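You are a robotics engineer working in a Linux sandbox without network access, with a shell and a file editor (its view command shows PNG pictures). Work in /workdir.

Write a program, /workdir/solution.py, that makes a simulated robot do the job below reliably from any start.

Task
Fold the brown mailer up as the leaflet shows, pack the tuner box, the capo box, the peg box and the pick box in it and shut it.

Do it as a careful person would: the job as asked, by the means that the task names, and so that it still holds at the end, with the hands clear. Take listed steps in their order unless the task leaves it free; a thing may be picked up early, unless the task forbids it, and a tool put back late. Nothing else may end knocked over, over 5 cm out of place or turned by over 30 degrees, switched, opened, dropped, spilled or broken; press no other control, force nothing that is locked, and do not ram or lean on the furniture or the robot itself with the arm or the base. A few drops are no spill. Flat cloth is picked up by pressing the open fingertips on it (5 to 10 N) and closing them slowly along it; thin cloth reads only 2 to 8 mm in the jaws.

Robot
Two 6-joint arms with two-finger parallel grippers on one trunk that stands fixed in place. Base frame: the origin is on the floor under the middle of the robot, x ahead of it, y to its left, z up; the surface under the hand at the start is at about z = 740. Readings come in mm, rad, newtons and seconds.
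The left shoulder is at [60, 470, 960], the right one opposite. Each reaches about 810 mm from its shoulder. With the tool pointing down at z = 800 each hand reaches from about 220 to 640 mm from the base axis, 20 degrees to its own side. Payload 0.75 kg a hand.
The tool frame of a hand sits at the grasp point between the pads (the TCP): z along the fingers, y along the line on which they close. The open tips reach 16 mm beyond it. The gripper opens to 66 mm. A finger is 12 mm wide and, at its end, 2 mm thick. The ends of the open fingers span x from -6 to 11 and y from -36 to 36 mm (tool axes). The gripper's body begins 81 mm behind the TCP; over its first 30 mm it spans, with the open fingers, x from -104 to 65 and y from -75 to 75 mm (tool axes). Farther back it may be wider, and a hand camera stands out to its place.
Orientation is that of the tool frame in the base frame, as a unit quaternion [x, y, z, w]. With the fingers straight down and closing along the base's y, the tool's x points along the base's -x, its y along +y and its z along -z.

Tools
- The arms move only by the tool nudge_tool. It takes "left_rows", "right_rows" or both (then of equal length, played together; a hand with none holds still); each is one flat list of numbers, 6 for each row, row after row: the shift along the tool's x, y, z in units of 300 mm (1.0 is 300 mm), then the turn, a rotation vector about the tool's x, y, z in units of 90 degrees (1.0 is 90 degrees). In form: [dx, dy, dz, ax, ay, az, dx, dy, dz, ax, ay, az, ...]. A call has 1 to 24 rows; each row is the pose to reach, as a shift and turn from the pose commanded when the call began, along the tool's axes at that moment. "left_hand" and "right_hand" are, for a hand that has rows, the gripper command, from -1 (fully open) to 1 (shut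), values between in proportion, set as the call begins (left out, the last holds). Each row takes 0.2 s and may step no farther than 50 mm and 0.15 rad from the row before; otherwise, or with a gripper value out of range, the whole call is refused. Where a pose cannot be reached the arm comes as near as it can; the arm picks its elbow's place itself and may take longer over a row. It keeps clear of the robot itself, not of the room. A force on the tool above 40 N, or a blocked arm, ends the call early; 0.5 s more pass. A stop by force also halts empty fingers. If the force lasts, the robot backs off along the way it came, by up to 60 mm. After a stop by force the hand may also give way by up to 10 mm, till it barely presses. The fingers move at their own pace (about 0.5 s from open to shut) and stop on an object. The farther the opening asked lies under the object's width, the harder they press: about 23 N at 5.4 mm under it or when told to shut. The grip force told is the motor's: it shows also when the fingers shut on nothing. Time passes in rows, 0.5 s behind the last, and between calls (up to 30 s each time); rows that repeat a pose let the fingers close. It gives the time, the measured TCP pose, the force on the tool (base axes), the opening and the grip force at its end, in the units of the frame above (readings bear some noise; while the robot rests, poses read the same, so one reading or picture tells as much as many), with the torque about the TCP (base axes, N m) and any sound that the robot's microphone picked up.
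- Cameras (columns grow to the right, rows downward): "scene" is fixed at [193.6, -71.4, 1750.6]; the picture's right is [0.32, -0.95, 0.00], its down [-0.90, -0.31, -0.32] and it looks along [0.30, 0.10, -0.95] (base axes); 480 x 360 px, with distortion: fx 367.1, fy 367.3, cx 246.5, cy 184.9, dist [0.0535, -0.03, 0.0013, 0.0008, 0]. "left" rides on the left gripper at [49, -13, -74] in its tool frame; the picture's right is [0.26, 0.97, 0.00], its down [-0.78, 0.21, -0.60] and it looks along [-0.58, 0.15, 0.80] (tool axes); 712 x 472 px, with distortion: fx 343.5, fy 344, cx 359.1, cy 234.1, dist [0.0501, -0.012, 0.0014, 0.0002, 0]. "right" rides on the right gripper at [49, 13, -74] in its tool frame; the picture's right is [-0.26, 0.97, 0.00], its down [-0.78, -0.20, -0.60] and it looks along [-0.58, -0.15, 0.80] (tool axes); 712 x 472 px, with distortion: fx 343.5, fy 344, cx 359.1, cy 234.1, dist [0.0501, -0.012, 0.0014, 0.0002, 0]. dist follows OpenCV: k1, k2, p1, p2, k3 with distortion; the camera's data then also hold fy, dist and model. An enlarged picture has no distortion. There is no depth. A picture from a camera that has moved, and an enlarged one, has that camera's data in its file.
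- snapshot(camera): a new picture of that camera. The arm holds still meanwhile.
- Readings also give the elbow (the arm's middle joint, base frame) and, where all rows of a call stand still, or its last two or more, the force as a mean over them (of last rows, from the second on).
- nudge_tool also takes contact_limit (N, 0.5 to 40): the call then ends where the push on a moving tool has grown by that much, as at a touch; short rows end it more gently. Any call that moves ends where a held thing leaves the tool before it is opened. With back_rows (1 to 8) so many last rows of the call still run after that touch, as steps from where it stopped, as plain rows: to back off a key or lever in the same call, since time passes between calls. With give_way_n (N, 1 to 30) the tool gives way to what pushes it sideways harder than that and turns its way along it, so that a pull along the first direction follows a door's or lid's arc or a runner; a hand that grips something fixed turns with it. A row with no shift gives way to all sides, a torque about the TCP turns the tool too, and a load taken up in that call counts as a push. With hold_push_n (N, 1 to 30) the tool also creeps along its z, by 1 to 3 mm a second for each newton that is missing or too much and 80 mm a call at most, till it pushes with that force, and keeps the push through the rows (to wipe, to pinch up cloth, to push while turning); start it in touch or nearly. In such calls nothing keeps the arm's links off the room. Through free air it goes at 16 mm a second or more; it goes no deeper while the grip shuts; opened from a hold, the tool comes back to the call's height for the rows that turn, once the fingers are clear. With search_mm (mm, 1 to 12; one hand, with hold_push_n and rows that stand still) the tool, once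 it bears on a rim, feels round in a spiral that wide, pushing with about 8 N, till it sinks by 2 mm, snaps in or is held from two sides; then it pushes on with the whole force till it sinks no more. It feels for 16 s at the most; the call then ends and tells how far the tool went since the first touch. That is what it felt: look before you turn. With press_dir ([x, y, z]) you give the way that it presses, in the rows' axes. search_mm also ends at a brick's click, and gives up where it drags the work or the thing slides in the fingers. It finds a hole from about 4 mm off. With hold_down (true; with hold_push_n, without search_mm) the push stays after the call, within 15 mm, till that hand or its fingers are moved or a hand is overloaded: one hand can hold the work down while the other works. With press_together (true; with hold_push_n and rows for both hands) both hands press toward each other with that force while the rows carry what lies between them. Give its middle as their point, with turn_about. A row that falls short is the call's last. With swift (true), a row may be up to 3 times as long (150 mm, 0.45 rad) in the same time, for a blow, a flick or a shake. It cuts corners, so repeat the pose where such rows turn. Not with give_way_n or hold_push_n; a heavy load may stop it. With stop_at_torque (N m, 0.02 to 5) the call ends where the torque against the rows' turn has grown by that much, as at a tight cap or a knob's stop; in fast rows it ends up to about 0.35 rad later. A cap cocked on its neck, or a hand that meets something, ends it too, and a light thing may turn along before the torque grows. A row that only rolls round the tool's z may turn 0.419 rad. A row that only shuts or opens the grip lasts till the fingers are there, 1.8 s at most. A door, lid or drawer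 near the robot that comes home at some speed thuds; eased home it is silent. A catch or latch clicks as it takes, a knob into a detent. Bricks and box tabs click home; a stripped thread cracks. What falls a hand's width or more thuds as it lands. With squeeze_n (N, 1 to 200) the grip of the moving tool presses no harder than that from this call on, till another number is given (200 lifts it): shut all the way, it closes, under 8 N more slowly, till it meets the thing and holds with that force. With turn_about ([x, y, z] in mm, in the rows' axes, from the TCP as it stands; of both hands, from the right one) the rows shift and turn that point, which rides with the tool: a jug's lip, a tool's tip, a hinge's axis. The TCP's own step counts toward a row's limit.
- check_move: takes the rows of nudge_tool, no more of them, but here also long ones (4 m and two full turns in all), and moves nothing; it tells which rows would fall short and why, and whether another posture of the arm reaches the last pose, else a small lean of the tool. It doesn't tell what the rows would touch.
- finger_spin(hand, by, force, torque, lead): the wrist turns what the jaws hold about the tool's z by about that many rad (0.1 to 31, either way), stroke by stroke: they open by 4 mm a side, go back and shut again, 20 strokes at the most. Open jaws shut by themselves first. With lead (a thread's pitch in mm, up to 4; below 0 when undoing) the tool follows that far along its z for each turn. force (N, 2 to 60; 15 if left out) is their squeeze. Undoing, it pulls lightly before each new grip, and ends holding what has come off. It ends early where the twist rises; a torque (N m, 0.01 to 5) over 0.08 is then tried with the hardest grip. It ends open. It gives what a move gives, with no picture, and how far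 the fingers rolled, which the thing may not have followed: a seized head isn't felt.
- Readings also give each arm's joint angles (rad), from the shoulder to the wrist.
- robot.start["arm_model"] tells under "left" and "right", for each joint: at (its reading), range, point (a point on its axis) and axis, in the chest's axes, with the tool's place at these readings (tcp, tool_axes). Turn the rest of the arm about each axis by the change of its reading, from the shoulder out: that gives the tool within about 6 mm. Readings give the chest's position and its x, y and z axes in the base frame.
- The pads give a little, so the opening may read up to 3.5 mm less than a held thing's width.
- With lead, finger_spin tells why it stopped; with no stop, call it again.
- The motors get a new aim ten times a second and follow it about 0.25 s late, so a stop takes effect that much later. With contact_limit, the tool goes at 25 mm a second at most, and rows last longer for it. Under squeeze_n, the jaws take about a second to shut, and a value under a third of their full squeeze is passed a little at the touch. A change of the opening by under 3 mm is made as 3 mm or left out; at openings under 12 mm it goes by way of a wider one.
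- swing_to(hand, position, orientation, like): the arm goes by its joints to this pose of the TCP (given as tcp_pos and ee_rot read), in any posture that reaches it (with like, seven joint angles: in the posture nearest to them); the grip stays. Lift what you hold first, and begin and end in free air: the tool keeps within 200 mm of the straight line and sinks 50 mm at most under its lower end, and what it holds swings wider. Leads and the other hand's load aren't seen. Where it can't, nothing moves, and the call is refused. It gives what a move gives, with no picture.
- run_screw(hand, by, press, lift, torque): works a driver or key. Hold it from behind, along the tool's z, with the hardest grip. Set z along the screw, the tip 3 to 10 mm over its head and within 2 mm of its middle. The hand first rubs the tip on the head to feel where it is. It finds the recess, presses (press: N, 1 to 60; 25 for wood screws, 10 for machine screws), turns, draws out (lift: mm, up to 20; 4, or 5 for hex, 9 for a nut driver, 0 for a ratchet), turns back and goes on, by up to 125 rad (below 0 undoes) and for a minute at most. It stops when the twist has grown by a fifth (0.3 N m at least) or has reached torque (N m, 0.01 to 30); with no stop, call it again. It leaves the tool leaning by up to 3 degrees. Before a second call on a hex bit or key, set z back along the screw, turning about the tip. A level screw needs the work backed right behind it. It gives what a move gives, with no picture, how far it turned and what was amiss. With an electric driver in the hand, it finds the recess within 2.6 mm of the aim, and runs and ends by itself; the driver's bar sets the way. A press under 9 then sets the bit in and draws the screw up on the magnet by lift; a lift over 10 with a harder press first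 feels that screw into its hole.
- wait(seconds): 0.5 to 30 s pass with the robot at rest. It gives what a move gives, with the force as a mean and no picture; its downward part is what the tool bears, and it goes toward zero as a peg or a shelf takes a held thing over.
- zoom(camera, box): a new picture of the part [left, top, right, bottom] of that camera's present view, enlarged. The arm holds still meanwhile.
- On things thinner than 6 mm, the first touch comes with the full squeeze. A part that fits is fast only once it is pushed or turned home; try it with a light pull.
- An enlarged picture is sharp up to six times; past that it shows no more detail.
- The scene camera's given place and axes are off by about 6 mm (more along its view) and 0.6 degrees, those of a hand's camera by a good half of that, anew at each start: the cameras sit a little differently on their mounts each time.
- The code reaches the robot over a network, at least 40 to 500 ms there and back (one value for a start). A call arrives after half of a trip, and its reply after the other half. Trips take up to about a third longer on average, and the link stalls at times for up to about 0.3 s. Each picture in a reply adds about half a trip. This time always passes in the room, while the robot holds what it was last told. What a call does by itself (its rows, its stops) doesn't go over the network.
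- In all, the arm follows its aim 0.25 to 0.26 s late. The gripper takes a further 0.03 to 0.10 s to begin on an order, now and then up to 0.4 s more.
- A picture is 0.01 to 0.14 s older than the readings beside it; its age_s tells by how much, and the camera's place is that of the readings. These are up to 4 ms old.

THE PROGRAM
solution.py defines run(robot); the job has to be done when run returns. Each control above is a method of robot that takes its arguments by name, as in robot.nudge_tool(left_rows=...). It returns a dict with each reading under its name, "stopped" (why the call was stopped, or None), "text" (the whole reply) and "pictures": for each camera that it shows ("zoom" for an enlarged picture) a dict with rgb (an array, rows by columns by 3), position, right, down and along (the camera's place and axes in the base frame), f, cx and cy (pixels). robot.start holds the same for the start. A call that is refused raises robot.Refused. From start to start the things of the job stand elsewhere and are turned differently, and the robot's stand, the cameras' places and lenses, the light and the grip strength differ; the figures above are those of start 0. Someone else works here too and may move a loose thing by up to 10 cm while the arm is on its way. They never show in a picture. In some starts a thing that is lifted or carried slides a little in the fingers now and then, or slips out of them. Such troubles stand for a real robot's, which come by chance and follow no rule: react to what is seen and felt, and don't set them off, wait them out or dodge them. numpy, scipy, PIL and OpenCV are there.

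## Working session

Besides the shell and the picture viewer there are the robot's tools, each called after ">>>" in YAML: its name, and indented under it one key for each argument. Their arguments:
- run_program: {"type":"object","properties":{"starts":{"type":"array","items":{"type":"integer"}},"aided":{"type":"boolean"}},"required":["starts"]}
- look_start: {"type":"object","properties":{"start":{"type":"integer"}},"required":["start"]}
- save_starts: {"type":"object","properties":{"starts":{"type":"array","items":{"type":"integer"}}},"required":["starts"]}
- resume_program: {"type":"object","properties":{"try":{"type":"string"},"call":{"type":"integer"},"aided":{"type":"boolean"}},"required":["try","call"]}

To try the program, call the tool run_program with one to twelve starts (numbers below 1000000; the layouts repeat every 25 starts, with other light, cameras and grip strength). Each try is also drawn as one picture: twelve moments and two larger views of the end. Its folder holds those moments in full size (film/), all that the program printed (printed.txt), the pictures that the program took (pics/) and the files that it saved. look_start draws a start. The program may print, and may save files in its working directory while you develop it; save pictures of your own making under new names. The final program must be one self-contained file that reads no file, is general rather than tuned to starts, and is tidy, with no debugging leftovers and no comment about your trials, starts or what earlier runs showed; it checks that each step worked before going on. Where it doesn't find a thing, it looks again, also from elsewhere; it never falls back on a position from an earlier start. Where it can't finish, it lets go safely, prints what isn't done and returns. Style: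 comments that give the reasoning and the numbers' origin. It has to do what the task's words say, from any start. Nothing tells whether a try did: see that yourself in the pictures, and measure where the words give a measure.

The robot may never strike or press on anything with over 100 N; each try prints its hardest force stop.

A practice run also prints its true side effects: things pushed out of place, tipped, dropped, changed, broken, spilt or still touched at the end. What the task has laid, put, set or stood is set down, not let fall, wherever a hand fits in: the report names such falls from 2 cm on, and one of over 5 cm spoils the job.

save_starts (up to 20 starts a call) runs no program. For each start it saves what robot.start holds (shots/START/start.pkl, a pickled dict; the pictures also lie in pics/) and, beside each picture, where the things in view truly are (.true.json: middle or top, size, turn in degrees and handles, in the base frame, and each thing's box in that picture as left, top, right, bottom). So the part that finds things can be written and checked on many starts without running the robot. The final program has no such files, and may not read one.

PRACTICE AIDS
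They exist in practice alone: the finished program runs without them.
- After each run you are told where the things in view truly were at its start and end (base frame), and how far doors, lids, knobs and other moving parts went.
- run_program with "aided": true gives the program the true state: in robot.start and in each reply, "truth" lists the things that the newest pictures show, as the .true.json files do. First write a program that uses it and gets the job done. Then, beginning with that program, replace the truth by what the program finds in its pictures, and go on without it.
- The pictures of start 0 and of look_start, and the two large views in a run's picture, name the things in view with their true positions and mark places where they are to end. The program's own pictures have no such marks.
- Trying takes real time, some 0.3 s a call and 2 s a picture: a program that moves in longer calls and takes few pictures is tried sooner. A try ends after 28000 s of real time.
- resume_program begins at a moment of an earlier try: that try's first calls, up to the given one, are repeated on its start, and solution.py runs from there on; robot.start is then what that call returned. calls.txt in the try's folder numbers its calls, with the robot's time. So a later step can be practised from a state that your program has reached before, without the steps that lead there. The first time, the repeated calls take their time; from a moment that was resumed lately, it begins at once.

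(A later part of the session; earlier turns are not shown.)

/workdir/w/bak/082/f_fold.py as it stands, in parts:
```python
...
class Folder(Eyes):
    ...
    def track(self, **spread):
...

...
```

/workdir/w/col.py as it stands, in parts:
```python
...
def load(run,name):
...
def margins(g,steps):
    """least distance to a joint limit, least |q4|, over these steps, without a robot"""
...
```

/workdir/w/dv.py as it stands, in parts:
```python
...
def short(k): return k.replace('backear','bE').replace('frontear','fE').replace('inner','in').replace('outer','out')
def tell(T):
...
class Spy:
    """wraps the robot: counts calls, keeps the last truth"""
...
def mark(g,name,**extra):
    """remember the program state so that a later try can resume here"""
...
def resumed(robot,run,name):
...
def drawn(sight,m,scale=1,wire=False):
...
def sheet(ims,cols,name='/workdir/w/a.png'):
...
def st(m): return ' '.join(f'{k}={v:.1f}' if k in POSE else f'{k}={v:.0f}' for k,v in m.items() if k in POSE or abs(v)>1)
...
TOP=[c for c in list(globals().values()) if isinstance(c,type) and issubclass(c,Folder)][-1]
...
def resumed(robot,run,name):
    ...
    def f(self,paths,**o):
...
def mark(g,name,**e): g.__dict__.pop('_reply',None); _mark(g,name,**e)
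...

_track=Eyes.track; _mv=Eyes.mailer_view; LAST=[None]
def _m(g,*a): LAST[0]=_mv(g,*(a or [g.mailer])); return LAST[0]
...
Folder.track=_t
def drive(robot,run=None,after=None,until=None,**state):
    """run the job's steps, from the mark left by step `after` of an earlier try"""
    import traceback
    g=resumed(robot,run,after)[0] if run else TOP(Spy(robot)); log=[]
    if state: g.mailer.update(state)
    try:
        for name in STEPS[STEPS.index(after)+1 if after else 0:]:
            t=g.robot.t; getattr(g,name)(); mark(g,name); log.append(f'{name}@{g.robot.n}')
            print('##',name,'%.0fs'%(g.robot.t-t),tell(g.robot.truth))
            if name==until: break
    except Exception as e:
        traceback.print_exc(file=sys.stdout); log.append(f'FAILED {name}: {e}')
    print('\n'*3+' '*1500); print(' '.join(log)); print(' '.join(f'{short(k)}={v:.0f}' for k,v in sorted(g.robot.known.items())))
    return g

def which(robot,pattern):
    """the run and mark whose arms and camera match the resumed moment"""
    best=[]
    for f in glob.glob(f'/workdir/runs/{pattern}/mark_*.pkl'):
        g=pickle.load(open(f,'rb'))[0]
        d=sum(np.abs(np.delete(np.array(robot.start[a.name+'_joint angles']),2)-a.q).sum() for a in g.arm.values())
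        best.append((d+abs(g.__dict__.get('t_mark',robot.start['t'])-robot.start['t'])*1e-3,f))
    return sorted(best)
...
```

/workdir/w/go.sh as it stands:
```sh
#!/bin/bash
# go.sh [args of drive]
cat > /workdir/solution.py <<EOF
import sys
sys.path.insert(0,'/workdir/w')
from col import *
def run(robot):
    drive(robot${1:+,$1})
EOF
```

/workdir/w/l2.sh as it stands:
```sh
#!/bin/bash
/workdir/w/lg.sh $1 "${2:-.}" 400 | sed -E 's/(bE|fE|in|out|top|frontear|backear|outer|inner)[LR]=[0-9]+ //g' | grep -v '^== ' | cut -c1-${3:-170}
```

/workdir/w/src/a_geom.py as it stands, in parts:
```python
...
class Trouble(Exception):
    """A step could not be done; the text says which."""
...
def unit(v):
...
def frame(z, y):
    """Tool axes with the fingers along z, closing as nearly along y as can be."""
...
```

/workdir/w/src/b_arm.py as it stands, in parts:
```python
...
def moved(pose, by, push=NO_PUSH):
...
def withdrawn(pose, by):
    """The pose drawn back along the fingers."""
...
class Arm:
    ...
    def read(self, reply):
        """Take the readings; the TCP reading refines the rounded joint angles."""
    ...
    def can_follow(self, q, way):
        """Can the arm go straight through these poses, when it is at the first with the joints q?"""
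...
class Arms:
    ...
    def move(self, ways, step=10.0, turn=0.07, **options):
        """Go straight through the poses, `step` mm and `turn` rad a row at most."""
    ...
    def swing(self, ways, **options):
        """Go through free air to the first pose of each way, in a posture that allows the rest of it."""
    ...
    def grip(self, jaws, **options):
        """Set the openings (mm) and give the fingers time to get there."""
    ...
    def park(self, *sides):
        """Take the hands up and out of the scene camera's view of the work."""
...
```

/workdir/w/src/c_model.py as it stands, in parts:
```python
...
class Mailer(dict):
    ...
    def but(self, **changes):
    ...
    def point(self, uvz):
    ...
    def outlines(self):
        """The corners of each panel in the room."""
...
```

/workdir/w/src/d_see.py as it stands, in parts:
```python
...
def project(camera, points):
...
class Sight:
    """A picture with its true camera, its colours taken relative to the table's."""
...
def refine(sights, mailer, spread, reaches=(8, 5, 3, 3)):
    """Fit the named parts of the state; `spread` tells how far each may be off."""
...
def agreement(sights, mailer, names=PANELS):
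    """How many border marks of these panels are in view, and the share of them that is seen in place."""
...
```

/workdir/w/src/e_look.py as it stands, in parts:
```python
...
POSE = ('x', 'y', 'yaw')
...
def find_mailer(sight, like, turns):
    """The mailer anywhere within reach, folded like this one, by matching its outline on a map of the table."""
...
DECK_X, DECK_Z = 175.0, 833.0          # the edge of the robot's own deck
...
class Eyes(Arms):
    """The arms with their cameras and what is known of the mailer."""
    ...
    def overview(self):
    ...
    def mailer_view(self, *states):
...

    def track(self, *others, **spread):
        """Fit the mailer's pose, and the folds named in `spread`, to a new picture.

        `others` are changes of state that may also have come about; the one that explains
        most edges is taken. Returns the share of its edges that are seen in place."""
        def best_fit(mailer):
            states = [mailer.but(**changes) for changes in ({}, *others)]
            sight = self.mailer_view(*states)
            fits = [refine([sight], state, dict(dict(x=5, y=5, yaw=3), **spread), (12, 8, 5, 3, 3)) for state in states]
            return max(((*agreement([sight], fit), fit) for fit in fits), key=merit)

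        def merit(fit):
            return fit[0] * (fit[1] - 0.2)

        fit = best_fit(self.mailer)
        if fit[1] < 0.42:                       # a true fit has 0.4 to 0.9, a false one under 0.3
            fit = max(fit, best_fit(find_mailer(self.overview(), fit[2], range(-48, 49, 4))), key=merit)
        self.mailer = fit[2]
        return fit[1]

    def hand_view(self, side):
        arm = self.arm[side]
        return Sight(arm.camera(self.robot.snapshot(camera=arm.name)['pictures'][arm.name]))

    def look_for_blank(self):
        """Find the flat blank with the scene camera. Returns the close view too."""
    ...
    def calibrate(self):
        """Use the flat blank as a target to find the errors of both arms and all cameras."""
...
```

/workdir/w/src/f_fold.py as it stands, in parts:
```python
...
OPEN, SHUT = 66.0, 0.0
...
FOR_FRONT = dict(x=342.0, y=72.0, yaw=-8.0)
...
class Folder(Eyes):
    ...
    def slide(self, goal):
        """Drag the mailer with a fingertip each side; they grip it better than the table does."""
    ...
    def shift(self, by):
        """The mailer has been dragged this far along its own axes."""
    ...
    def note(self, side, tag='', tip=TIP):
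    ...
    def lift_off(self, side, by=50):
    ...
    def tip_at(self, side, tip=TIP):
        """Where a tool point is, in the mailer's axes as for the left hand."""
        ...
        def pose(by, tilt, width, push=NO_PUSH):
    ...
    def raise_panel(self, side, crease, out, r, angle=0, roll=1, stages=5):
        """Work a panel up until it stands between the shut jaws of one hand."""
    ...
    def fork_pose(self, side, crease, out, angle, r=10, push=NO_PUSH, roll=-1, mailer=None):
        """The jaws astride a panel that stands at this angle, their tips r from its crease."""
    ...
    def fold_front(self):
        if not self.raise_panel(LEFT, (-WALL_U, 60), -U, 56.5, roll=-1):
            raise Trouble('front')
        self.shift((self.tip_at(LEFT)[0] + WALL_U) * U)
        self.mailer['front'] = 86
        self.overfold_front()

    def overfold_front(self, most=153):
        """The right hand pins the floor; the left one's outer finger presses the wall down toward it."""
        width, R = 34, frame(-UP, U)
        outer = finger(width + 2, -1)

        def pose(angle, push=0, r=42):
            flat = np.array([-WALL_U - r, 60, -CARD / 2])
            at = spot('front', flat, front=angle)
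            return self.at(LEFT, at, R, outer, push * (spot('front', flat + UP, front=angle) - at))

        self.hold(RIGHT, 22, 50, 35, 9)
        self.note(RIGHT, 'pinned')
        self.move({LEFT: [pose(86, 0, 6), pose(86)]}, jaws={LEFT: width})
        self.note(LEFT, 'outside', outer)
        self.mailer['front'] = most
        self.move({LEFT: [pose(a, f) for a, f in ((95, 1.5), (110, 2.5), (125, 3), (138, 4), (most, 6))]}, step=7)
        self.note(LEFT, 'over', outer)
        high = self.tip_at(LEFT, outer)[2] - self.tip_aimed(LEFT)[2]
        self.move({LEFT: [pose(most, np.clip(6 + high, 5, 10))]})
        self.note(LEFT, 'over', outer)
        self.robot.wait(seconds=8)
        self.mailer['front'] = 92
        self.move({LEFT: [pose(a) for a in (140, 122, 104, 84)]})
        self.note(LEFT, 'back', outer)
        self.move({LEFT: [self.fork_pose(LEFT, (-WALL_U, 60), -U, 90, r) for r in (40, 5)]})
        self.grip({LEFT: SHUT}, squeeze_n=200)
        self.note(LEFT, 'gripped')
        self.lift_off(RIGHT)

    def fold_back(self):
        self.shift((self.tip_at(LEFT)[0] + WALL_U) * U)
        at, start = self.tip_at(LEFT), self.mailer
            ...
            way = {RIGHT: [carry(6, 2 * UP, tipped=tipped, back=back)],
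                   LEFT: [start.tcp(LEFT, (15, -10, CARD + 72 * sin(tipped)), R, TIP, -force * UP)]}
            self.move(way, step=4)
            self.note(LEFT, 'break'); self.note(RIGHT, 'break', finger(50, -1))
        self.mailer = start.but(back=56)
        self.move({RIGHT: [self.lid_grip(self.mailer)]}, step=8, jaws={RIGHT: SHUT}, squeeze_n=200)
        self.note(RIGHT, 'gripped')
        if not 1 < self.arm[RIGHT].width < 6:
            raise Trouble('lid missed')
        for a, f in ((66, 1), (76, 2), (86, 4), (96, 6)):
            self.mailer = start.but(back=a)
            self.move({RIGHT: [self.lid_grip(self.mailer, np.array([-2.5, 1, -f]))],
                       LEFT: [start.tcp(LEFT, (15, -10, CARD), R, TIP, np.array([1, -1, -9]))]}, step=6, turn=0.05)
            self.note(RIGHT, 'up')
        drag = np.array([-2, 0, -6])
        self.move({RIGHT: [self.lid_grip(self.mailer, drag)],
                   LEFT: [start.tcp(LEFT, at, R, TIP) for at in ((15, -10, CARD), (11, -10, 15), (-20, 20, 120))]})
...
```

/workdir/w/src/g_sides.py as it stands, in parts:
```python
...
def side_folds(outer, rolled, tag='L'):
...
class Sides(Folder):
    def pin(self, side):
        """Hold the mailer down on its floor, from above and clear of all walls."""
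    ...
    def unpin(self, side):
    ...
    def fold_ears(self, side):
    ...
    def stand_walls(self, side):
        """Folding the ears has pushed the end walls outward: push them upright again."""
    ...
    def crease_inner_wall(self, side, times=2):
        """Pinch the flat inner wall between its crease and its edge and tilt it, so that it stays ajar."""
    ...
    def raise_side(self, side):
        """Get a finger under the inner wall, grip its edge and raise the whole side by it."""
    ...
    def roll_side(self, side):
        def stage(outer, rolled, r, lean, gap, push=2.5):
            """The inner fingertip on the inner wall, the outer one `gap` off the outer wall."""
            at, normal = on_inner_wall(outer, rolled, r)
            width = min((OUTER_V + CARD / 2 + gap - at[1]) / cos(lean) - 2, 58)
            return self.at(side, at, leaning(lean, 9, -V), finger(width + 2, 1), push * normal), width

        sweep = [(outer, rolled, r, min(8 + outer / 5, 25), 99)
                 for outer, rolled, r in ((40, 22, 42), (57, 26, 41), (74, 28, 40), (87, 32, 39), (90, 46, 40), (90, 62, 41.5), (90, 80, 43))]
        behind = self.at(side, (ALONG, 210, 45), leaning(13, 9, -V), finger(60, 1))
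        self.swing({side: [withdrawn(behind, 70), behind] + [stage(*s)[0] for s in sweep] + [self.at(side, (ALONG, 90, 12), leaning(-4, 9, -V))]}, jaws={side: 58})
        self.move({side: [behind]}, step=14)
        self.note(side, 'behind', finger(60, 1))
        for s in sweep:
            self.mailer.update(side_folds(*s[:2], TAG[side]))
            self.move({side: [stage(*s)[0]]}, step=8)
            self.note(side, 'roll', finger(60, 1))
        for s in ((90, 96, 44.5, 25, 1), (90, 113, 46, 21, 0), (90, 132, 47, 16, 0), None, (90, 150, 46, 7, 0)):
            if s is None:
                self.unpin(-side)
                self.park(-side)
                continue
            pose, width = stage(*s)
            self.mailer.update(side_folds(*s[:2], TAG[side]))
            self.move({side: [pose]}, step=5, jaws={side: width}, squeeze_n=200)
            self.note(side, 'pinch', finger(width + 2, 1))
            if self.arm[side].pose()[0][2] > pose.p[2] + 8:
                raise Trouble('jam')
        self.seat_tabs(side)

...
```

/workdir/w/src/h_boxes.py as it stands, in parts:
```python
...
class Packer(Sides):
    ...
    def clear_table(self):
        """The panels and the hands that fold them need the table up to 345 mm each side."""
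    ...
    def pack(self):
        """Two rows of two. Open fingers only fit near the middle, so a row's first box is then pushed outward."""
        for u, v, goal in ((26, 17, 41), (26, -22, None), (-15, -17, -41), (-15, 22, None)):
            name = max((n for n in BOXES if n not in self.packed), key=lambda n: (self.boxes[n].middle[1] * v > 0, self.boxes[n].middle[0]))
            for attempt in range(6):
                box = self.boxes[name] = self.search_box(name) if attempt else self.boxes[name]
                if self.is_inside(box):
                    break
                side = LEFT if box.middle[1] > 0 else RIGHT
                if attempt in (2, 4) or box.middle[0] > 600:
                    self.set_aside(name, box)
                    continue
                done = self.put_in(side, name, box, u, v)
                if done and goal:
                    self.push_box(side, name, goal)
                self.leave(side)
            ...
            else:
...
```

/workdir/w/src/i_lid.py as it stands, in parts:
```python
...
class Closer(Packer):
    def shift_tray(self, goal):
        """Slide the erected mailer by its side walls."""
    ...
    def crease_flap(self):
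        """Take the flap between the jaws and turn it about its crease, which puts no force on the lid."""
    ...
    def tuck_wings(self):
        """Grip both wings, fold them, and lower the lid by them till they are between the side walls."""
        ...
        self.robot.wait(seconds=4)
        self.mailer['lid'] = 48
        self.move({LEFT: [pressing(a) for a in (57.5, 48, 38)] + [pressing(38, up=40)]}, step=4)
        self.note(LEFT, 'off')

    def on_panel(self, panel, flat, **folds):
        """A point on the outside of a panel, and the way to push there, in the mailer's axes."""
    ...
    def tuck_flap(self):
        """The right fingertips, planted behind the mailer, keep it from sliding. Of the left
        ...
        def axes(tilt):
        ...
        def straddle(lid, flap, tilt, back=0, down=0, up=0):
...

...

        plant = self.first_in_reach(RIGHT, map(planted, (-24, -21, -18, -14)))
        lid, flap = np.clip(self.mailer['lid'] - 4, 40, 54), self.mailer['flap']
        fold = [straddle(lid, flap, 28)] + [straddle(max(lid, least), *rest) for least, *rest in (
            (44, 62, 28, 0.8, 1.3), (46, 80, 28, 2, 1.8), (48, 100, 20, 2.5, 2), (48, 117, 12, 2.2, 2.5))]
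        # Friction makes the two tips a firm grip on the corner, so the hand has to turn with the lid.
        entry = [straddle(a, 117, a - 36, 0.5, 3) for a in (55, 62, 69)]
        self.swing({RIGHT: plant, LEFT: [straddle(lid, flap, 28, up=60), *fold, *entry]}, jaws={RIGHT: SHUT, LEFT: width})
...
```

```bash
cd /workdir/w; cat > src/j_job.py <<'E'
from i_lid import *
# --------------------------------------------------------------------------
# The job. Every step begins from the state last seen and does what is left
# of its work, so after a mishap it can simply be run again.
# --------------------------------------------------------------------------
FOR_SIDES = dict(x=398.0, y=0.0, yaw=0.0)
FOR_LID = dict(x=453.0, y=-18.0, yaw=-4.0)
SHUT_LID = dict(lid=90, flap=89, wingL=88, wingR=88)


class Job(Closer):

    def is_at(self, goal, x=5, y=10, yaw=3):
        return all(abs(self.mailer[k] - goal[k]) < most for k, most in zip(POSE, (x, y, yaw)))

    def bring_to(self, goal, *tolerance, **spread):
        """Slide the mailer, its side panels still flat, to where the hands can do the next folds."""
        for _ in range(5):
            if self.is_at(goal, *tolerance):
                return
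            self.slide(goal)
            self.park()
            self.track(x=10, y=10, yaw=5, **spread)
        raise Trouble('the mailer could not be slid into reach')

    def get_ready(self, again):
        self.park()
        self.calibrate()

    def make_room(self, again):
        self.clear_table()

    def make_end_walls(self, again):
        if again:
            self.track(*(dict(tipped=0, front=front, back=back) for front in (0, 22, 45, 65, 85) for back in (0, 20, 50, 85)), front=8, back=8)
        else:
            self.mailer = self.look_for_blank()[0]
        if self.mailer['back'] < 70:
            self.bring_to(FOR_FRONT)
            self.fold_front()
            self.fold_back()
            self.park()
            # From above, an upright front wall is edge on and its angle can't be fitted.
            self.mailer['front'] = 85
            self.track(dict(back=45), dict(front=45), x=15, y=15, yaw=8, back=8)
        if min(self.mailer['front'], self.mailer['back']) < 70:
            raise Trouble('the front and back wall do not stand')

    def make_ears(self, again):
        ears = {side: [wall + 'ear' + TAG[side] for wall in ('front', 'back')] for side in HAND}
        if again:
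            self.track(back=8)
        self.bring_to(FOR_SIDES, 12, 15, 4, back=4)
        for side in (RIGHT, LEFT):
            if min(self.mailer[ear] for ear in ears[side]) < 45:
                self.pin(-side)
                self.mailer.update(dict.fromkeys(ears[side], 0))
                self.fold_ears(side)
                self.park(side)
                self.unpin(-side)
                self.park(-side)
                self.track(*({ear: 0} for ear in ears[side]), front=6, back=8)
        if min(self.mailer[ear] for side in HAND for ear in ears[side]) < 45:
            raise Trouble('an ear is not folded in')

    def make_side(self, side, again):
        tag = TAG[side]
        stages = [side_folds(*folds, tag) for folds in ((0, 0), (0, 12), (35, 15), (45, 60), (55, 110))]
        if again:
            self.track(*stages, **{'outer' + tag: 8})
        self.pin(-side)
        if self.mailer['outer' + tag] < 22:
            self.crease_inner_wall(side)
            if side == LEFT:
                self.stand_walls(side)
            self.raise_side(side)
        self.roll_side(side)
        self.park(side)
        self.mailer.update({'back': 89, 'front': 88, 'frontear' + tag: 90, 'backear' + tag: 90})
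        self.track(*stages, x=12, y=12, yaw=5)
        if self.mailer['outer' + tag] < 85:
            raise Trouble('the %s side wall came open' % HAND[side])

    def make_left(self, again):
        self.make_side(LEFT, again)

    def make_right(self, again):
        self.make_side(RIGHT, again)

    def fill(self, again):
        if again:
            self.track()
        self.pack()

    def place_for_lid(self):
        for _ in range(3):
            self.shift_tray(FOR_LID)
            self.park()
            self.track()
            if self.is_at(FOR_LID, 6, 8, 3):
                return
        raise Trouble('the mailer could not be slid into reach')

    def make_flap(self, again):
        self.track(dict(flap=0), dict(flap=48))
        if not self.is_at(FOR_LID, 6, 8, 3):
            self.place_for_lid()
        if self.mailer['flap'] < 30:
            self.crease_flap()
            self.park(LEFT)
            self.track(dict(flap=0), lid=3)
        if self.mailer['flap'] < 30:
            raise Trouble('the flap is not creased')

    def look_at_lid(self):
        wings = [dict(wingL=a, wingR=a) for a in (0, 48, 88)]
        self.track(SHUT_LID, dict(wings[0], lid=0, flap=48), dict(wings[1], lid=15, flap=48), dict(wings[1], lid=15, flap=75),
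                   *(dict(wings[2], lid=lid, flap=flap) for lid, flap in ((46, 45), (46, 70), (62, 45), (77, 42))), x=8, lid=6)

    def shut(self, again):
        if again:
            self.look_at_lid()
        if self.mailer['wingL'] < 80:
            self.tuck_wings()
            self.park()
            self.look_at_lid()
        if self.mailer['wingL'] < 80:
            raise Trouble('the wings did not stay in')
        if self.mailer['flap'] < 80:
            self.tuck_flap()
            self.park()
            self.look_at_lid()
        if self.mailer['flap'] < 80 or self.mailer['lid'] < 84:
            raise Trouble('the lid is not shut')

    def clear_hands(self):
        """Stop pushing, let go of what is held, draw back along the fingers, and park."""
        for side, arm in self.arm.items():
            now = Pose(*arm.pose())
            holds = arm.squeeze > 4 and arm.width > 1
            self.move({side: [now] * 3}, jaws={side: min(arm.width + 14, OPEN)} if holds else None)
            for back, up in ((75, 40), (50, 50), (30, 60), (30, 20), (0, 60), (0, 0)):
                way = [now, withdrawn(now, back), moved(withdrawn(now, back), up * UP)]
                wrist = withdrawn(way[1], 200).p
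                if (wrist[0] > DECK_X + 8 or wrist[2] > DECK_Z + 55) and arm.can_follow(arm.wanted, way):
                    self.move({side: way}, step=12)
                    break
        for side in HAND:
            self.park(side)

    def attempt(self, step, tries=3):
        """Run a step till it works. Returns whether it did; the hands are left clear if not."""
        for count in range(tries):
            try:
                step(count > 0)
                return True
            except (Trouble, self.robot.Refused) as trouble:
                print('Trouble:', trouble)
            for _ in range(3):
                try:
                    self.clear_hands()
                    break
                except (Trouble, self.robot.Refused) as trouble:
                    print('Trouble:', trouble)
        return False


STEPS = ['get_ready', 'make_room', 'make_end_walls', 'make_ears', 'make_left', 'make_right', 'fill', 'make_flap', 'shut']
E
python - <<'E'
p='src/f_fold.py'; s=open(p).read()
s=s.replace('''        if not self.raise_panel(LEFT, (-WALL_U, 60), -U, 56.5, roll=-1):
            raise Trouble('front')
        self.shift((self.tip_at(LEFT)[0] + WALL_U) * U)
        self.mailer['front'] = 86
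''','''        angle = self.mailer['front']
        if angle < 55:
            if not self.raise_panel(LEFT, (-WALL_U, 60), -U, 56.5, angle, roll=-1):
                raise Trouble('the front wall slipped from the fingers')
            self.shift((self.tip_at(LEFT)[0] + WALL_U) * U)
        else:
            fork = [self.fork_pose(LEFT, (-WALL_U, 60), -U, a, r) for a, r in ((angle, 110), (angle, 12), (90, 5))]
            self.swing({LEFT: fork}, jaws={LEFT: 50})
            self.move({LEFT: fork[1:]})
        self.mailer['front'] = 86
''')
s=s.replace('''        self.grip({LEFT: SHUT}, squeeze_n=200)
        self.note(LEFT, 'gripped')
        self.lift_off(RIGHT)
''','''        self.grip({LEFT: SHUT}, squeeze_n=200)
        self.note(LEFT, 'gripped')
        if not 1 < self.arm[LEFT].width < 6:
            raise Trouble('the fingers missed the front wall')
        self.lift_off(RIGHT)
''').replace("raise Trouble('lid missed')","raise Trouble('the fingers missed the lid')")
open(p,'w').write(s)
p='src/g_sides.py'; s=open(p).read()
s=s.replace("raise Trouble('jam')","raise Trouble('the inner wall did not go down')")
open(p,'w').write(s)
p='src/h_boxes.py'; s=open(p).read()
s=s.replace("for u, v, goal in ((26, 17, 41), (26, -22, None), (-15, -17, -41), (-15, 22, None)):","for u, v, goal in ((26, 17, 41), (26, -22, None), (-15, -17, -41), (-15, 22, None))[len(self.packed):]:")
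open(p,'w').write(s)
p='dv.py'; s=open(p).read()
a=s.index("def drive("); b=s.index("def which(")
s=s[:a]+'''def refind(g):
    m=g.mailer; s=g.overview(); t=time.time(); f=find_mailer(s,m.but(x=m['x']+70,y=m['y']-60,yaw=m['yaw']+25),range(-48,49,4))
    print('   refind off by',[round(f[k]-m[k],1) for k in POSE],'%.1fs'%(time.time()-t))
TEST=dict(refind=False)
def drive(robot,run=None,after=None,until=None,**state):
    """run the job's steps, from the mark left by step `after` of an earlier try"""
    import traceback
    g=resumed(robot,run,after)[0] if run else TOP(Spy(robot)); log=[]
    if state: g.mailer.update(state)
    after={'pack':'fill','clear_table':'make_room','place_for_sides':'make_end_walls'}.get(after,after)
    def wrapped(name):
        def step(again):
            try: getattr(g,name)(again)
            except (Trouble,g.robot.Refused) as e:
                log.append(f'[{name}@{g.robot.n}: {str(e)[:50]}]'); print('XX',g.robot.n,[f'{f.name}:{f.lineno}' for f in traceback.extract_tb(e.__traceback__)[1:]]); raise
        return step
    try:
        for name in STEPS[STEPS.index(after)+1 if after else 0:]:
            t=g.robot.t
            if not g.attempt(wrapped(name)): log.append('GAVE UP '+name); break
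            if TEST['refind']: refind(g)
            mark(g,name); log.append(f'{name}@{g.robot.n}')
            print('##',name,'%.0fs'%(g.robot.t-t),tell(g.robot.truth))
            if name==until: break
    except Exception as e:
        traceback.print_exc(file=sys.stdout); log.append(f'CRASH {name}: {e}')
    print('\\n'*3+' '*1500); print(' '.join(log)); print(' '.join(f'{short(k)}={v:.0f}' for k,v in sorted(g.robot.known.items())))
    return g

'''+s[b:]
open(p,'w').write(s)
E
cat > t1.py <<'E'
from col import *
import time
# hypothesis choice on saved close views
class R:
    n=0; truth=None
def test(run,mark_,pic,fn):
    g=pickle.load(open(f'/workdir/runs/{run}/mark_{mark_}.pkl','rb'))[0]; g.__class__=TOP; g.robot=R()
    cam,m,T=pickle.load(open(f'/workdir/runs/{run}/pic_{pic}.pkl','rb')); s=Sight(cam)
    g.mailer_view=lambda *a:s; g.overview=lambda:s; import dv; dv.LAST[0]=s; R.truth=T
    t=time.time(); print(run,pic,end=' '); fn(g); print('   %.1fs'%(time.time()-t))
os.chdir('/tmp')
for run,mk,pic in (('078_start7','shut',480),('078_start7','make_wings',469),('080_start7','make_wings',471),('080_start7','shut',482),('081_start7','shut',482),('081_start7','make_wings',471),('082_start1','make_wings',437),('082_start1','shut',448),('077_start7','shut',475),('077_start7','make_wings',464)):
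    test(run,mk,pic,lambda g:g.look_at_lid())
E
python t1.py | sed -E 's/(bE|fE|in|out|top|frontear|backear|outer|inner)[LR]=[0-9]+ //g'
```

```text
078_start7 480   0 TRACK x=466.1 y=-16.5 yaw=-11.1 front=88 back=89 flap=75 lid=15 wingL=48 wingR=48 agree 0.66 | TRUE flap=73 wingL=50 wingR=49 @465,-11,-10
   0.7s
078_start7 469   0 TRACK x=442.3 y=-14.7 yaw=-6.3 front=88 back=89 flap=48 lid=26 wingL=48 wingR=48 agree 0.46 | TRUE flap=44 wingL=50 wingR=50 @441,-9,-5
   0.7s
080_start7 471   0 TRACK x=451.0 y=-18.0 yaw=-3.0 front=88 back=89 flap=45 lid=64 wingL=88 wingR=88 agree 0.65 | TRUE flap=45 wingL=88 wingR=88 @454,-12,-2
   0.7s
080_start7 482   0 TRACK x=430.5 y=-27.0 yaw=-7.9 front=88 back=89 flap=42 lid=80 wingL=88 wingR=88 agree 0.73 | TRUE flap=40 wingL=88 wingR=88 @433,-21,-7
   1.7s
081_start7 482   0 TRACK x=452.7 y=-15.7 yaw=-4.0 front=88 back=89 flap=89 lid=92 wingL=88 wingR=88 agree 0.51 | TRUE wingR=89 @452,-10,-3
   0.8s
081_start7 471   0 TRACK x=453.3 y=-17.2 yaw=-3.0 front=88 back=89 flap=41 lid=52 wingL=88 wingR=88 agree 0.54 | TRUE flap=45 wingL=88 wingR=88 @452,-11,-2
   0.7s
082_start1 437   0 TRACK x=440.9 y=-18.6 yaw=-1.1 front=88 back=89 flap=42 lid=75 wingL=88 wingR=88 agree 0.50 | TRUE flap=44 wingL=87 wingR=87 @449,-19,-1
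   0.8s
082_start1 448   0 TRACK x=439.3 y=-15.8 yaw=-2.7 front=88 back=89 flap=42 lid=59 wingL=88 wingR=88 agree 0.55 | TRUE wingR=89 @448,-16,-3
   0.7s
077_start7 475   0 TRACK x=479.2 y=2.2 yaw=-7.0 front=88 back=89 flap=75 lid=18 wingL=48 wingR=48 agree 0.63 | TRUE wingL=50 wingR=51 @478,9,-6
   1.6s
077_start7 464   0 TRACK x=441.8 y=1.0 yaw=-0.9 front=88 back=89 flap=44 lid=33 wingL=88 wingR=88 agree 0.44 | TRUE wingL=81 wingR=81 @441,7,0
   0.7s
```

```bash
cd /workdir/w; cat > t2.py <<'E'
from col import *
ims=[]
for f,alts in (('082_start1/pic_437',(dict(lid=43,flap=44),dict(lid=75,flap=42,x=440.9))),('082_start1/pic_448',(dict(),dict(lid=59,flap=42,x=439.3)))):
    cam,m,T=pickle.load(open('/workdir/runs/'+f+'.pkl','rb')); s=Sight(cam); print(cam['position'],cam['rgb'].shape,st(m))
    ims.append(cam['rgb'][:,:,::-1])
    for a in alts: ims.append(drawn(s,m.but(**a),1))
sheet(ims,3)
E
python t2.py
```

```text
[  86.1  156.6 2054.7] (358, 480, 3) x=444.5 y=-18.8 yaw=-1.1 front=88 back=89 frontearR=90 backearR=90 frontearL=90 backearL=90 outerL=90 topL=83 innerL=97 outerR=90 topR=83 innerR=97 flap=54 lid=48 wingL=88 wingR=88
[  86.1  156.6 2054.7] (358, 480, 3) x=443.1 y=-16.1 yaw=-2.7 front=88 back=89 frontearR=90 backearR=90 frontearL=90 backearL=90 outerL=90 topL=83 innerL=97 outerR=90 topR=83 innerR=97 flap=89 lid=90 wingL=88 wingR=88
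```

View /workdir/w/a.png

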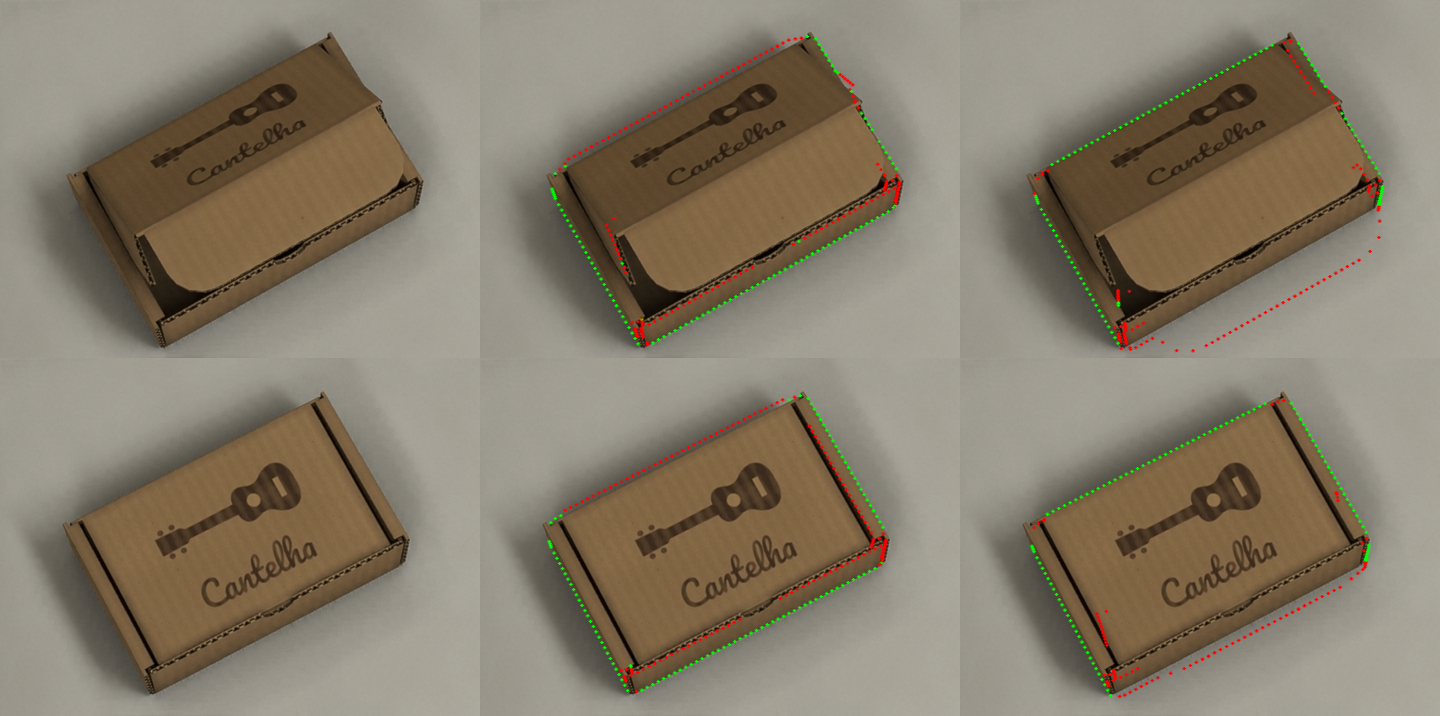

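```bash
cd /workdir/w; cat > t2.py <<'E'
from col import *
ims=[]
for f in ('082_start1/pic_448','081_start7/pic_482','077_start5/'+sorted(x for x in os.listdir('../runs/077_start5') if x.startswith('pic_'))[-1][:-4]):
    cam,m,T=pickle.load(open('/workdir/runs/'+f+'.pkl','rb')); s=Sight(cam)
    for a,sp in ((dict(back=91,front=89.5,lid=90),{}),(dict(back=91,front=89.5,lid=90),dict(back=4,front=4))):
        r=refine([s],m.but(**a),dict(x=5,y=5,yaw=3,**sp),(12,8,5,3,3)); print(f,[round(r[k],1) for k in ('x','y','yaw','front','back')],agreement([s],r),tell(T)[-14:])
        if not sp and len(ims)<2: ims.append(drawn(s,r,2)[:, 100:860])
sheet(ims,2)
E
python t2.py
```

```text
082_start1/pic_448 [np.float64(442.7), np.float64(-16.0), np.float64(-2.8), 89.5, 91] (np.int64(236), np.float64(0.614406779661017)) 89 @448,-16,-3
082_start1/pic_448 [np.float64(443.1), np.float64(-16.1), np.float64(-2.7), np.float64(91.7), np.float64(92.1)] (np.int64(230), np.float64(0.6347826086956522)) 89 @448,-16,-3
081_start7/pic_482 [np.float64(452.3), np.float64(-15.8), np.float64(-3.9), 89.5, 91] (np.int64(250), np.float64(0.664)) 89 @452,-10,-3
081_start7/pic_482 [np.float64(452.7), np.float64(-15.7), np.float64(-3.9), np.float64(88.2), np.float64(91.9)] (np.int64(251), np.float64(0.6653386454183267)) 89 @452,-10,-3
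077_start5/pic_430 [np.float64(445.0), np.float64(1.3), np.float64(-2.3), 89.5, 91] (np.int64(236), np.float64(0.7457627118644068)) R=89 @446,0,-2
077_start5/pic_430 [np.float64(445.5), np.float64(1.4), np.float64(-2.4), np.float64(88.6), np.float64(91.6)] (np.int64(238), np.float64(0.7647058823529411)) R=89 @446,0,-2
```

View /workdir/w/a.png

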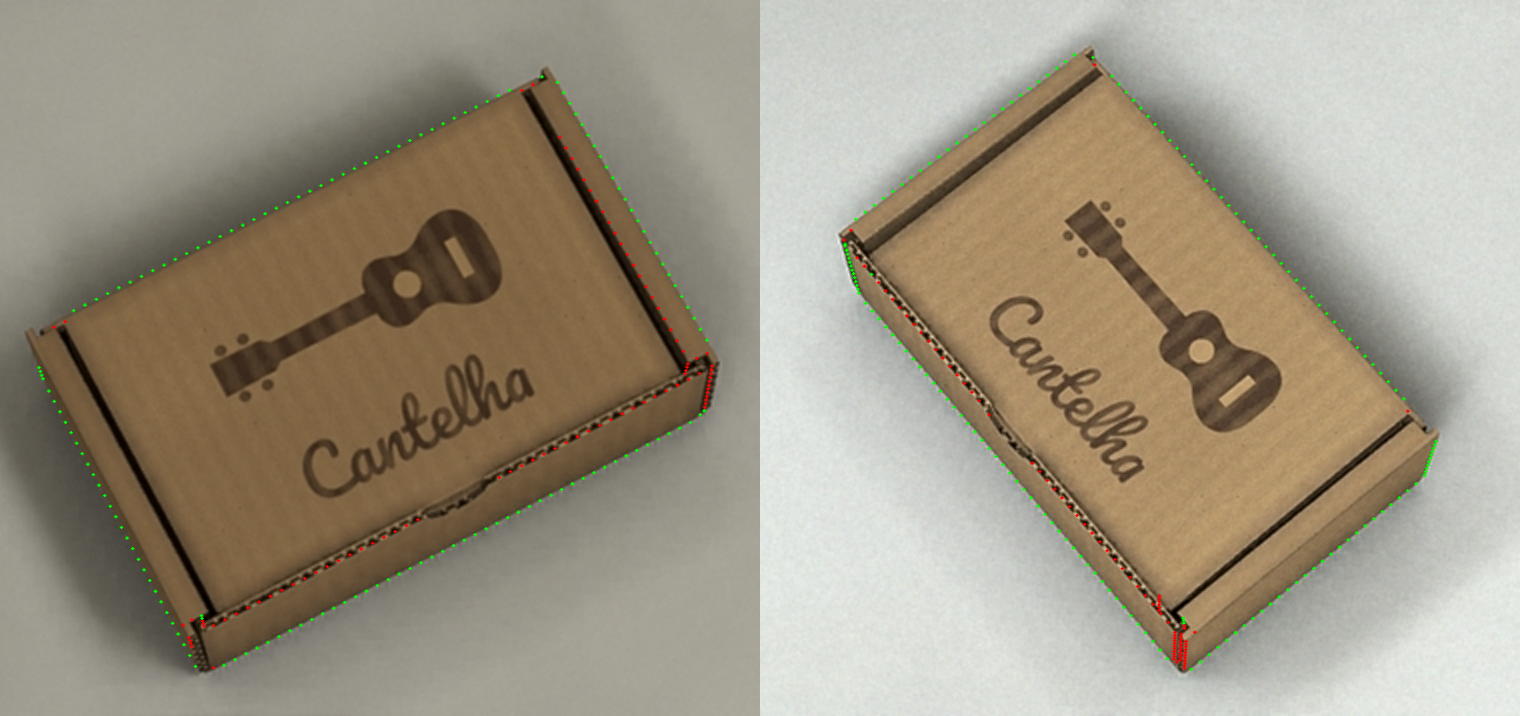

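```bash
cd /workdir/w; python - <<'E'
p='src/d_see.py'; s=open(p).read()
s=s.rstrip()+'''


def mismatch(sight, mailer):
    """The area (square mm) of bare table seen inside the mailer's outline, and of brown seen outside it."""
    camera, shape = sight.camera, np.zeros(sight.brown.shape, np.uint8)
    for corners in mailer.outlines():
        cv2.fillPoly(shape, [np.round(project(camera, corners)).astype(np.int32)], 1)
    mm = np.linalg.norm(mailer.point(40 * UP) - camera['position']) / camera['f']
    brush = np.ones((1 + 2 * round(3.5 / mm),) * 2, np.uint8)
    bare = (sight.brown < 0.03) & (sight.colour.min(2) > 0.35)
    return mm ** 2 * (bare & (cv2.erode(shape, brush) > 0) | (sight.brown > 0.1) & (cv2.dilate(shape, brush) == 0)).sum()


'''
open(p,'w').write(s)
p='src/e_look.py'; s=open(p).read()
a=s.index("    def track(self"); b=s.index("    def hand_view(")
s=s[:a]+'''    def side_view(self):
        """The left hand's view of the mailer's profile, which the scene camera can't see from above."""
        arm, R = self.arm[LEFT], self.mailer.axes() @ frame([0, -sin(62), -cos(62)], [0, 1, 0])
        eye = self.mailer.point([0, 0, 60]) - 320 * R @ unit([-0.25, 0, 0.97])
        self.swing({LEFT: [(eye - R @ arm.mount[0], R)]}, jaws={LEFT: 66})
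        sight = self.hand_view(LEFT)
        self.park(LEFT)
        return sight

    def track(self, *others, profile=False, **spread):
        """Fit the mailer's pose, and the folds named in `spread`, to a new picture.

        `others` are changes of state that may also have come about; the likeliest one is taken."""
        def fits(sights, states):
            return [refine(sights, state, dict(dict(x=5, y=5, yaw=3), **spread), (12, 8, 5, 3, 3)) for state in states]

        def merit(state):
            count, share = agreement(sights, state)
            return count * (share - 0.2) - sum(mismatch(sight, state) for sight in sights) / 25

        def states(mailer):
            return [mailer.but(**changes) for changes in ({}, *others)]

        sights = [self.mailer_view(*states(self.mailer))]
        best = max(fits(sights, states(self.mailer)), key=merit)
        if agreement(sights, best)[1] < 0.42:   # a true fit has 0.4 to 0.9, a false one under 0.3
            found = states(find_mailer(self.overview(), best, range(-48, 49, 4)))
            sights = [self.mailer_view(best, *found)]
            best = max(best, *fits(sights, found), key=merit)
        if profile:
            place = self.mailer = self.mailer.but(**{k: best[k] for k in POSE})
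            sights.append(self.side_view())
            best = max(fits(sights, states(place)), key=merit)
        self.mailer = best

'''+s[b:]
open(p,'w').write(s)
p='src/j_job.py'; s=open(p).read()
s=s.replace("for back in (0, 20, 50, 85)), front=8, back=8)","for back in (0, 20, 50, 85)),\n                       profile=True, front=8, back=8)")
s=s.replace("self.track(dict(back=45), dict(front=45), x=15, y=15, yaw=8, back=8)","self.track(dict(back=45), dict(front=45), profile=True, x=15, y=15, yaw=8, back=8)")
s=s.replace("(77, 42))), x=8, lid=6)","(77, 42))),\n                   profile=True, x=8, lid=6)")
s=s.replace("{'back': 89, 'front': 88, 'frontear' + tag: 90, 'backear' + tag: 90}","{'back': 89, 'front': 89, 'frontear' + tag: 90, 'backear' + tag: 90}")
open(p,'w').write(s)
p='src/i_lid.py'; s=open(p).read()
s=s.replace("        self.mailer['lid'] = 48\n","").replace("up=40)]}, step=4)\n        self.note(LEFT, 'off')\n","up=40)]}, step=4)\n        self.mailer.update(lid=46, back=91)\n        self.note(LEFT, 'off')\n")
s=s.replace("np.clip(self.mailer['lid'] - 4, 40, 54)","np.clip(self.mailer['lid'] - 2, 38, 52)")
s=s.replace("(44, 62, 28, 0.8, 1.3), (46, 80, 28, 2, 1.8), (48, 100, 20, 2.5, 2), (48, 117, 12, 2.2, 2.5))]","(42, 62, 28, 0.8, 1.3), (44, 80, 28, 2, 1.8), (46, 100, 20, 2.5, 2), (46, 117, 12, 2.2, 2.5))]")
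s=s.replace("straddle(a, 117, a - 36, 0.5, 3) for a in (55, 62, 69)","straddle(a, 117, a - 35, 0.5, 3) for a in (54, 61, 68)")
open(p,'w').write(s)
p='dv.py'; s=open(p).read()
a=s.index("_track=Eyes.track"); b=s.index("def refind(")
s=s[:a]+'''_track=Eyes.track; _mv=Eyes.mailer_view; _sv=Eyes.side_view; LAST=[None]
def _m(g,*a): LAST[:]=[_mv(g,*(a or [g.mailer]))]; return LAST[0]
def _s(g): LAST.append(_sv(g)); return LAST[-1]
Eyes.mailer_view=_m; Eyes.side_view=_s
def _t(g,*o,**k):
    n=g.robot.n; before=g.mailer; _track(g,*o,**k)
    print(f'{g.robot.n:3d} TRACK/{g.robot.n-n}',st(g.mailer),'agree',' '.join('%.2f/%d'%(agreement([s],g.mailer)[1],mismatch(s,g.mailer)) for s in LAST),'| TRUE',tell(g.robot.truth))
    pickle.dump(([s.camera for s in LAST],before,g.mailer,g.robot.truth,dict(g.robot.known),o,k),open(f'pic_{g.robot.n:03d}.pkl','wb'))
Folder.track=_t
'''+s[b:]
open(p,'w').write(s)
E
cat > ../solution.py <<'E'
import sys
sys.path.insert(0,'/workdir/w')
from col import *
def run(robot):
    g,_=resumed(robot,'080_start7','shut'); g.mailer.update(back=91,front=89)
    g.look_at_lid(); refind(g)
E
```

```text
(no output)
```

>>> resume_program:
  try: "080_start7"
  call: 482
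  aided: true

```text
start 7: the program ran to its end; ended at 1286 s after 5 calls; force stops 0; side effects: none; picture: runs/083_start7/film.png
truly, at the start (base frame, mm): brown mailer middle [355.0, -96.0, 741.0], turned -55.0 degrees; tuner box middle [465.0, 288.0, 750.0], turned -78.0 degrees; brown mailer inside top [359.0, -93.0, 743.0], turned -55.0 degrees; capo box middle [502.0, 169.0, 749.0], turned -88.0 degrees; peg box middle [635.0, -235.0, 750.0], turned -85.0 degrees; pick box middle [425.0, -340.0, 749.0], turned -114.0 degrees; brown mailer left back ear middle [358.0, 46.0, 741.0], turned to 0.0 degrees (shut 90.0, open 0.0); brown mailer right outer wall middle [425.0, -195.0, 741.0], turned to -0.0 degrees (shut 90.0, open 0.0); brown mailer right front ear middle [353.0, -237.0, 741.0], turned to -0.0 degrees (shut 90.0, open 0.0); brown mailer right wall top middle [444.0, -222.0, 741.0], turned to 0.0 degrees (shut 90.0, open 0.0); brown mailer left wall top middle [267.0, 30.0, 741.0], turned to 0.0 degrees (shut 90.0, open 0.0); brown mailer left inner wall middle [249.0, 56.0, 741.0], turned to 0.0 degrees (shut 90.0, open 0.0); brown mailer left lid wing middle [433.0, 85.0, 741.0], turned to 0.0 degrees (shut 90.0, open 0.0); brown mailer left outer wall middle [285.0, 4.0, 741.0], turned to -0.0 degrees (shut 90.0, open 0.0); brown mailer front wall middle [287.0, -144.0, 741.0], turned to 0.0 degrees (shut 90.0, open 0.0); brown mailer right inner wall middle [462.0, -247.0, 741.0], turned to 0.0 degrees (shut 90.0, open 0.0)
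truly, at the end (base frame, mm): brown mailer middle [433.0, -21.0, 741.0], turned -97.0 degrees; tuner box middle [420.0, 6.0, 753.0], turned -99.0 degrees; pick box middle [411.0, -58.0, 752.0], turned -93.0 degrees; brown mailer right wall top middle [422.0, -111.0, 799.0], turned to 81.4 degrees (shut 90.0, open 0.0); brown mailer right lid wing middle [419.0, -103.0, 791.0], turned to 88.5 degrees (shut 90.0, open 0.0); brown mailer right outer wall middle [422.0, -114.0, 770.0], turned to 89.6 degrees (shut 90.0, open 0.0); brown mailer right inner wall middle [422.0, -107.0, 772.0], turned to 97.8 degrees (shut 90.0, open 0.0); brown mailer left wall top middle [444.0, 68.0, 799.0], turned to 80.1 degrees (shut 90.0, open 0.0); brown mailer left lid wing middle [439.0, 61.0, 791.0], turned to 88.5 degrees (shut 90.0, open 0.0); brown mailer tuck flap middle [361.0, -12.0, 811.0], turned to 40.5 degrees (shut 90.0, open 0.0); brown mailer left outer wall middle [445.0, 71.0, 770.0], turned to 89.6 degrees (shut 90.0, open 0.0); brown mailer left inner wall middle [444.0, 64.0, 772.0], turned to 99.1 degrees (shut 90.0, open 0.0); brown mailer lid middle [435.0, -22.0, 811.0], turned to 75.6 degrees (shut 90.0, open 0.0)
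truly, parts that move: brown mailer left back ear turns from 90 (shut) to 0 (open) degrees: 0 at the start, 0 to 0 on the way, 0 at the end; brown mailer right outer wall turns from 90 (shut) to 0 (open) degrees: -0 at the start, -0 to 89.6 on the way, 89.6 at the end; brown mailer right front ear turns from 90 (shut) to 0 (open) degrees: -0 at the start, -0 to 89.5 on the way, 89.5 at the end; brown mailer right wall top turns from 90 (shut) to 0 (open) degrees: 0 at the start, 0 to 81.4 on the way, 81.4 at the end; brown mailer left wall top turns from 90 (shut) to 0 (open) degrees: 0 at the start, 0 to 80.1 on the way, 80.1 at the end; brown mailer left inner wall turns from 90 (shut) to 0 (open) degrees: 0 at the start, 0 to 99.2 on the way, 99.1 at the end; brown mailer left lid wing turns from 90 (shut) to 0 (open) degrees: 0 at the start, -0.6 to 89.3 on the way, 88.5 at the end; brown mailer left outer wall turns from 90 (shut) to 0 (open) degrees: -0 at the start, -0 to 89.6 on the way, 89.6 at the end
486 TRACK/4 x=432.6 y=-27.2 yaw=-8.1 front=89 back=91 frontearR=90 backearR=90 frontearL=90 backearL=90 outerL=90 topL=83 innerL=97 outerR=90 topR=83 innerR=97 flap=42 lid=77 wingL=88 wingR=88 agree 0.79/2995 0.71/20955 | TRUE flap=40 inL=99 inR=98 lid=76 outL=90 outR=90 topL=80 topR=81 wingL=88 wingR=88 @433,-21,-7
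   refind off by [np.float64(-0.5), np.float64(1.2), np.float64(0.5)] 0.1s
```

```bash
cd /workdir/w; cat > pv.py <<'E'
from col import *
ims=[]
for f in sys.argv[1:]:
    f=sorted(glob.glob('/workdir/runs/'+f.replace('/','*/pic_')+'*.pkl'))[-1]
    cams,before,m,T,known,o,k=pickle.load(open(f,'rb')); print(f,st(m))
    for c in cams: ims.append(cv2.resize(drawn(Sight(c),m,1),(540,360),interpolation=cv2.INTER_AREA))
sheet(ims,2 if len(ims)<=4 else 3)
E
python pv.py 083/ | cut -c1-200
```

```text
/workdir/runs/083_start7/pic_486.pkl x=432.6 y=-27.2 yaw=-8.1 front=89 back=91 frontearR=90 backearR=90 frontearL=90 backearL=90 outerL=90 topL=83 innerL=97 outerR=90 topR=83 innerR=97 flap=42 lid=77 
```

View /workdir/w/a.png

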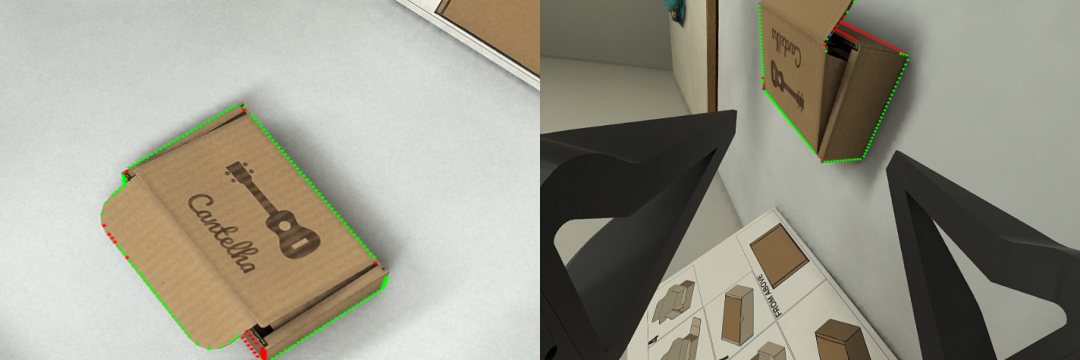

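```bash
cd /workdir/w; sed -i 's/eye = self.mailer.point(\[0, 0, 60\]) - 320 \* R @ unit(\[-0.25, 0, 0.97\])/eye = self.mailer.point([-15, 0, 65]) - 320 * R @ unit([-0.33, 0, 0.94])/' src/e_look.py
cat > t1.py <<'E'
from col import *
for x,y,yaw in ((345,55,2),(342,72,-8),(453,-18,-4),(470,-60,-20),(400,80,20),(330,-90,30),(330,110,-30)):
    g=load('081_start7','make_wings'); g.mailer.update(x=x,y=y,yaw=yaw); g.hand_view=lambda s:print('  hand at',g.arm[LEFT].pose()[0],g.arm[LEFT].q)
    g.sv=lambda:dv._sv(g)
    import dv
    print(margins(g,['sv']))
E
python t1.py; sed -i 's/TEST=dict(refind=False)/TEST=dict(refind=True)/' dv.py; sed -i "s/\[round(f\[k\]-m\[k\],1) for k in POSE\]/np.array([f[k]-m[k] for k in POSE])/" dv.py; ./go.sh; cp -r src bak/084
```

```text
  hand at [265.2 259.3 901.9] [ 0.1  0.   2.7  1.5  1.1 -1. ]
sv:
  hand at [298.9 287.  901.9] [ 0.   0.1  2.4  1.2  1.3 -1. ]
sv:
  hand at [395.  193.5 901.9] [ 0.3  0.4  2.1  1.4  1.1 -0.7]
sv:
  hand at [472.5 159.3 901.9] [ 0.3  0.7  1.4  1.1  1.4 -0.5]
sv:
  hand at [261.  249.6 901.9] [ 0.3 -0.1  2.8  2.   0.9 -1.1]
sv:
  hand at [163.7  52.9 901.9] [ 1.5  0.1  2.4  0.8 -0.6  1.2]
sv:
  hand at [370.6 325.5 901.9] [-0.   0.4  1.9  0.9  1.6 -0.9]
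sv:
```

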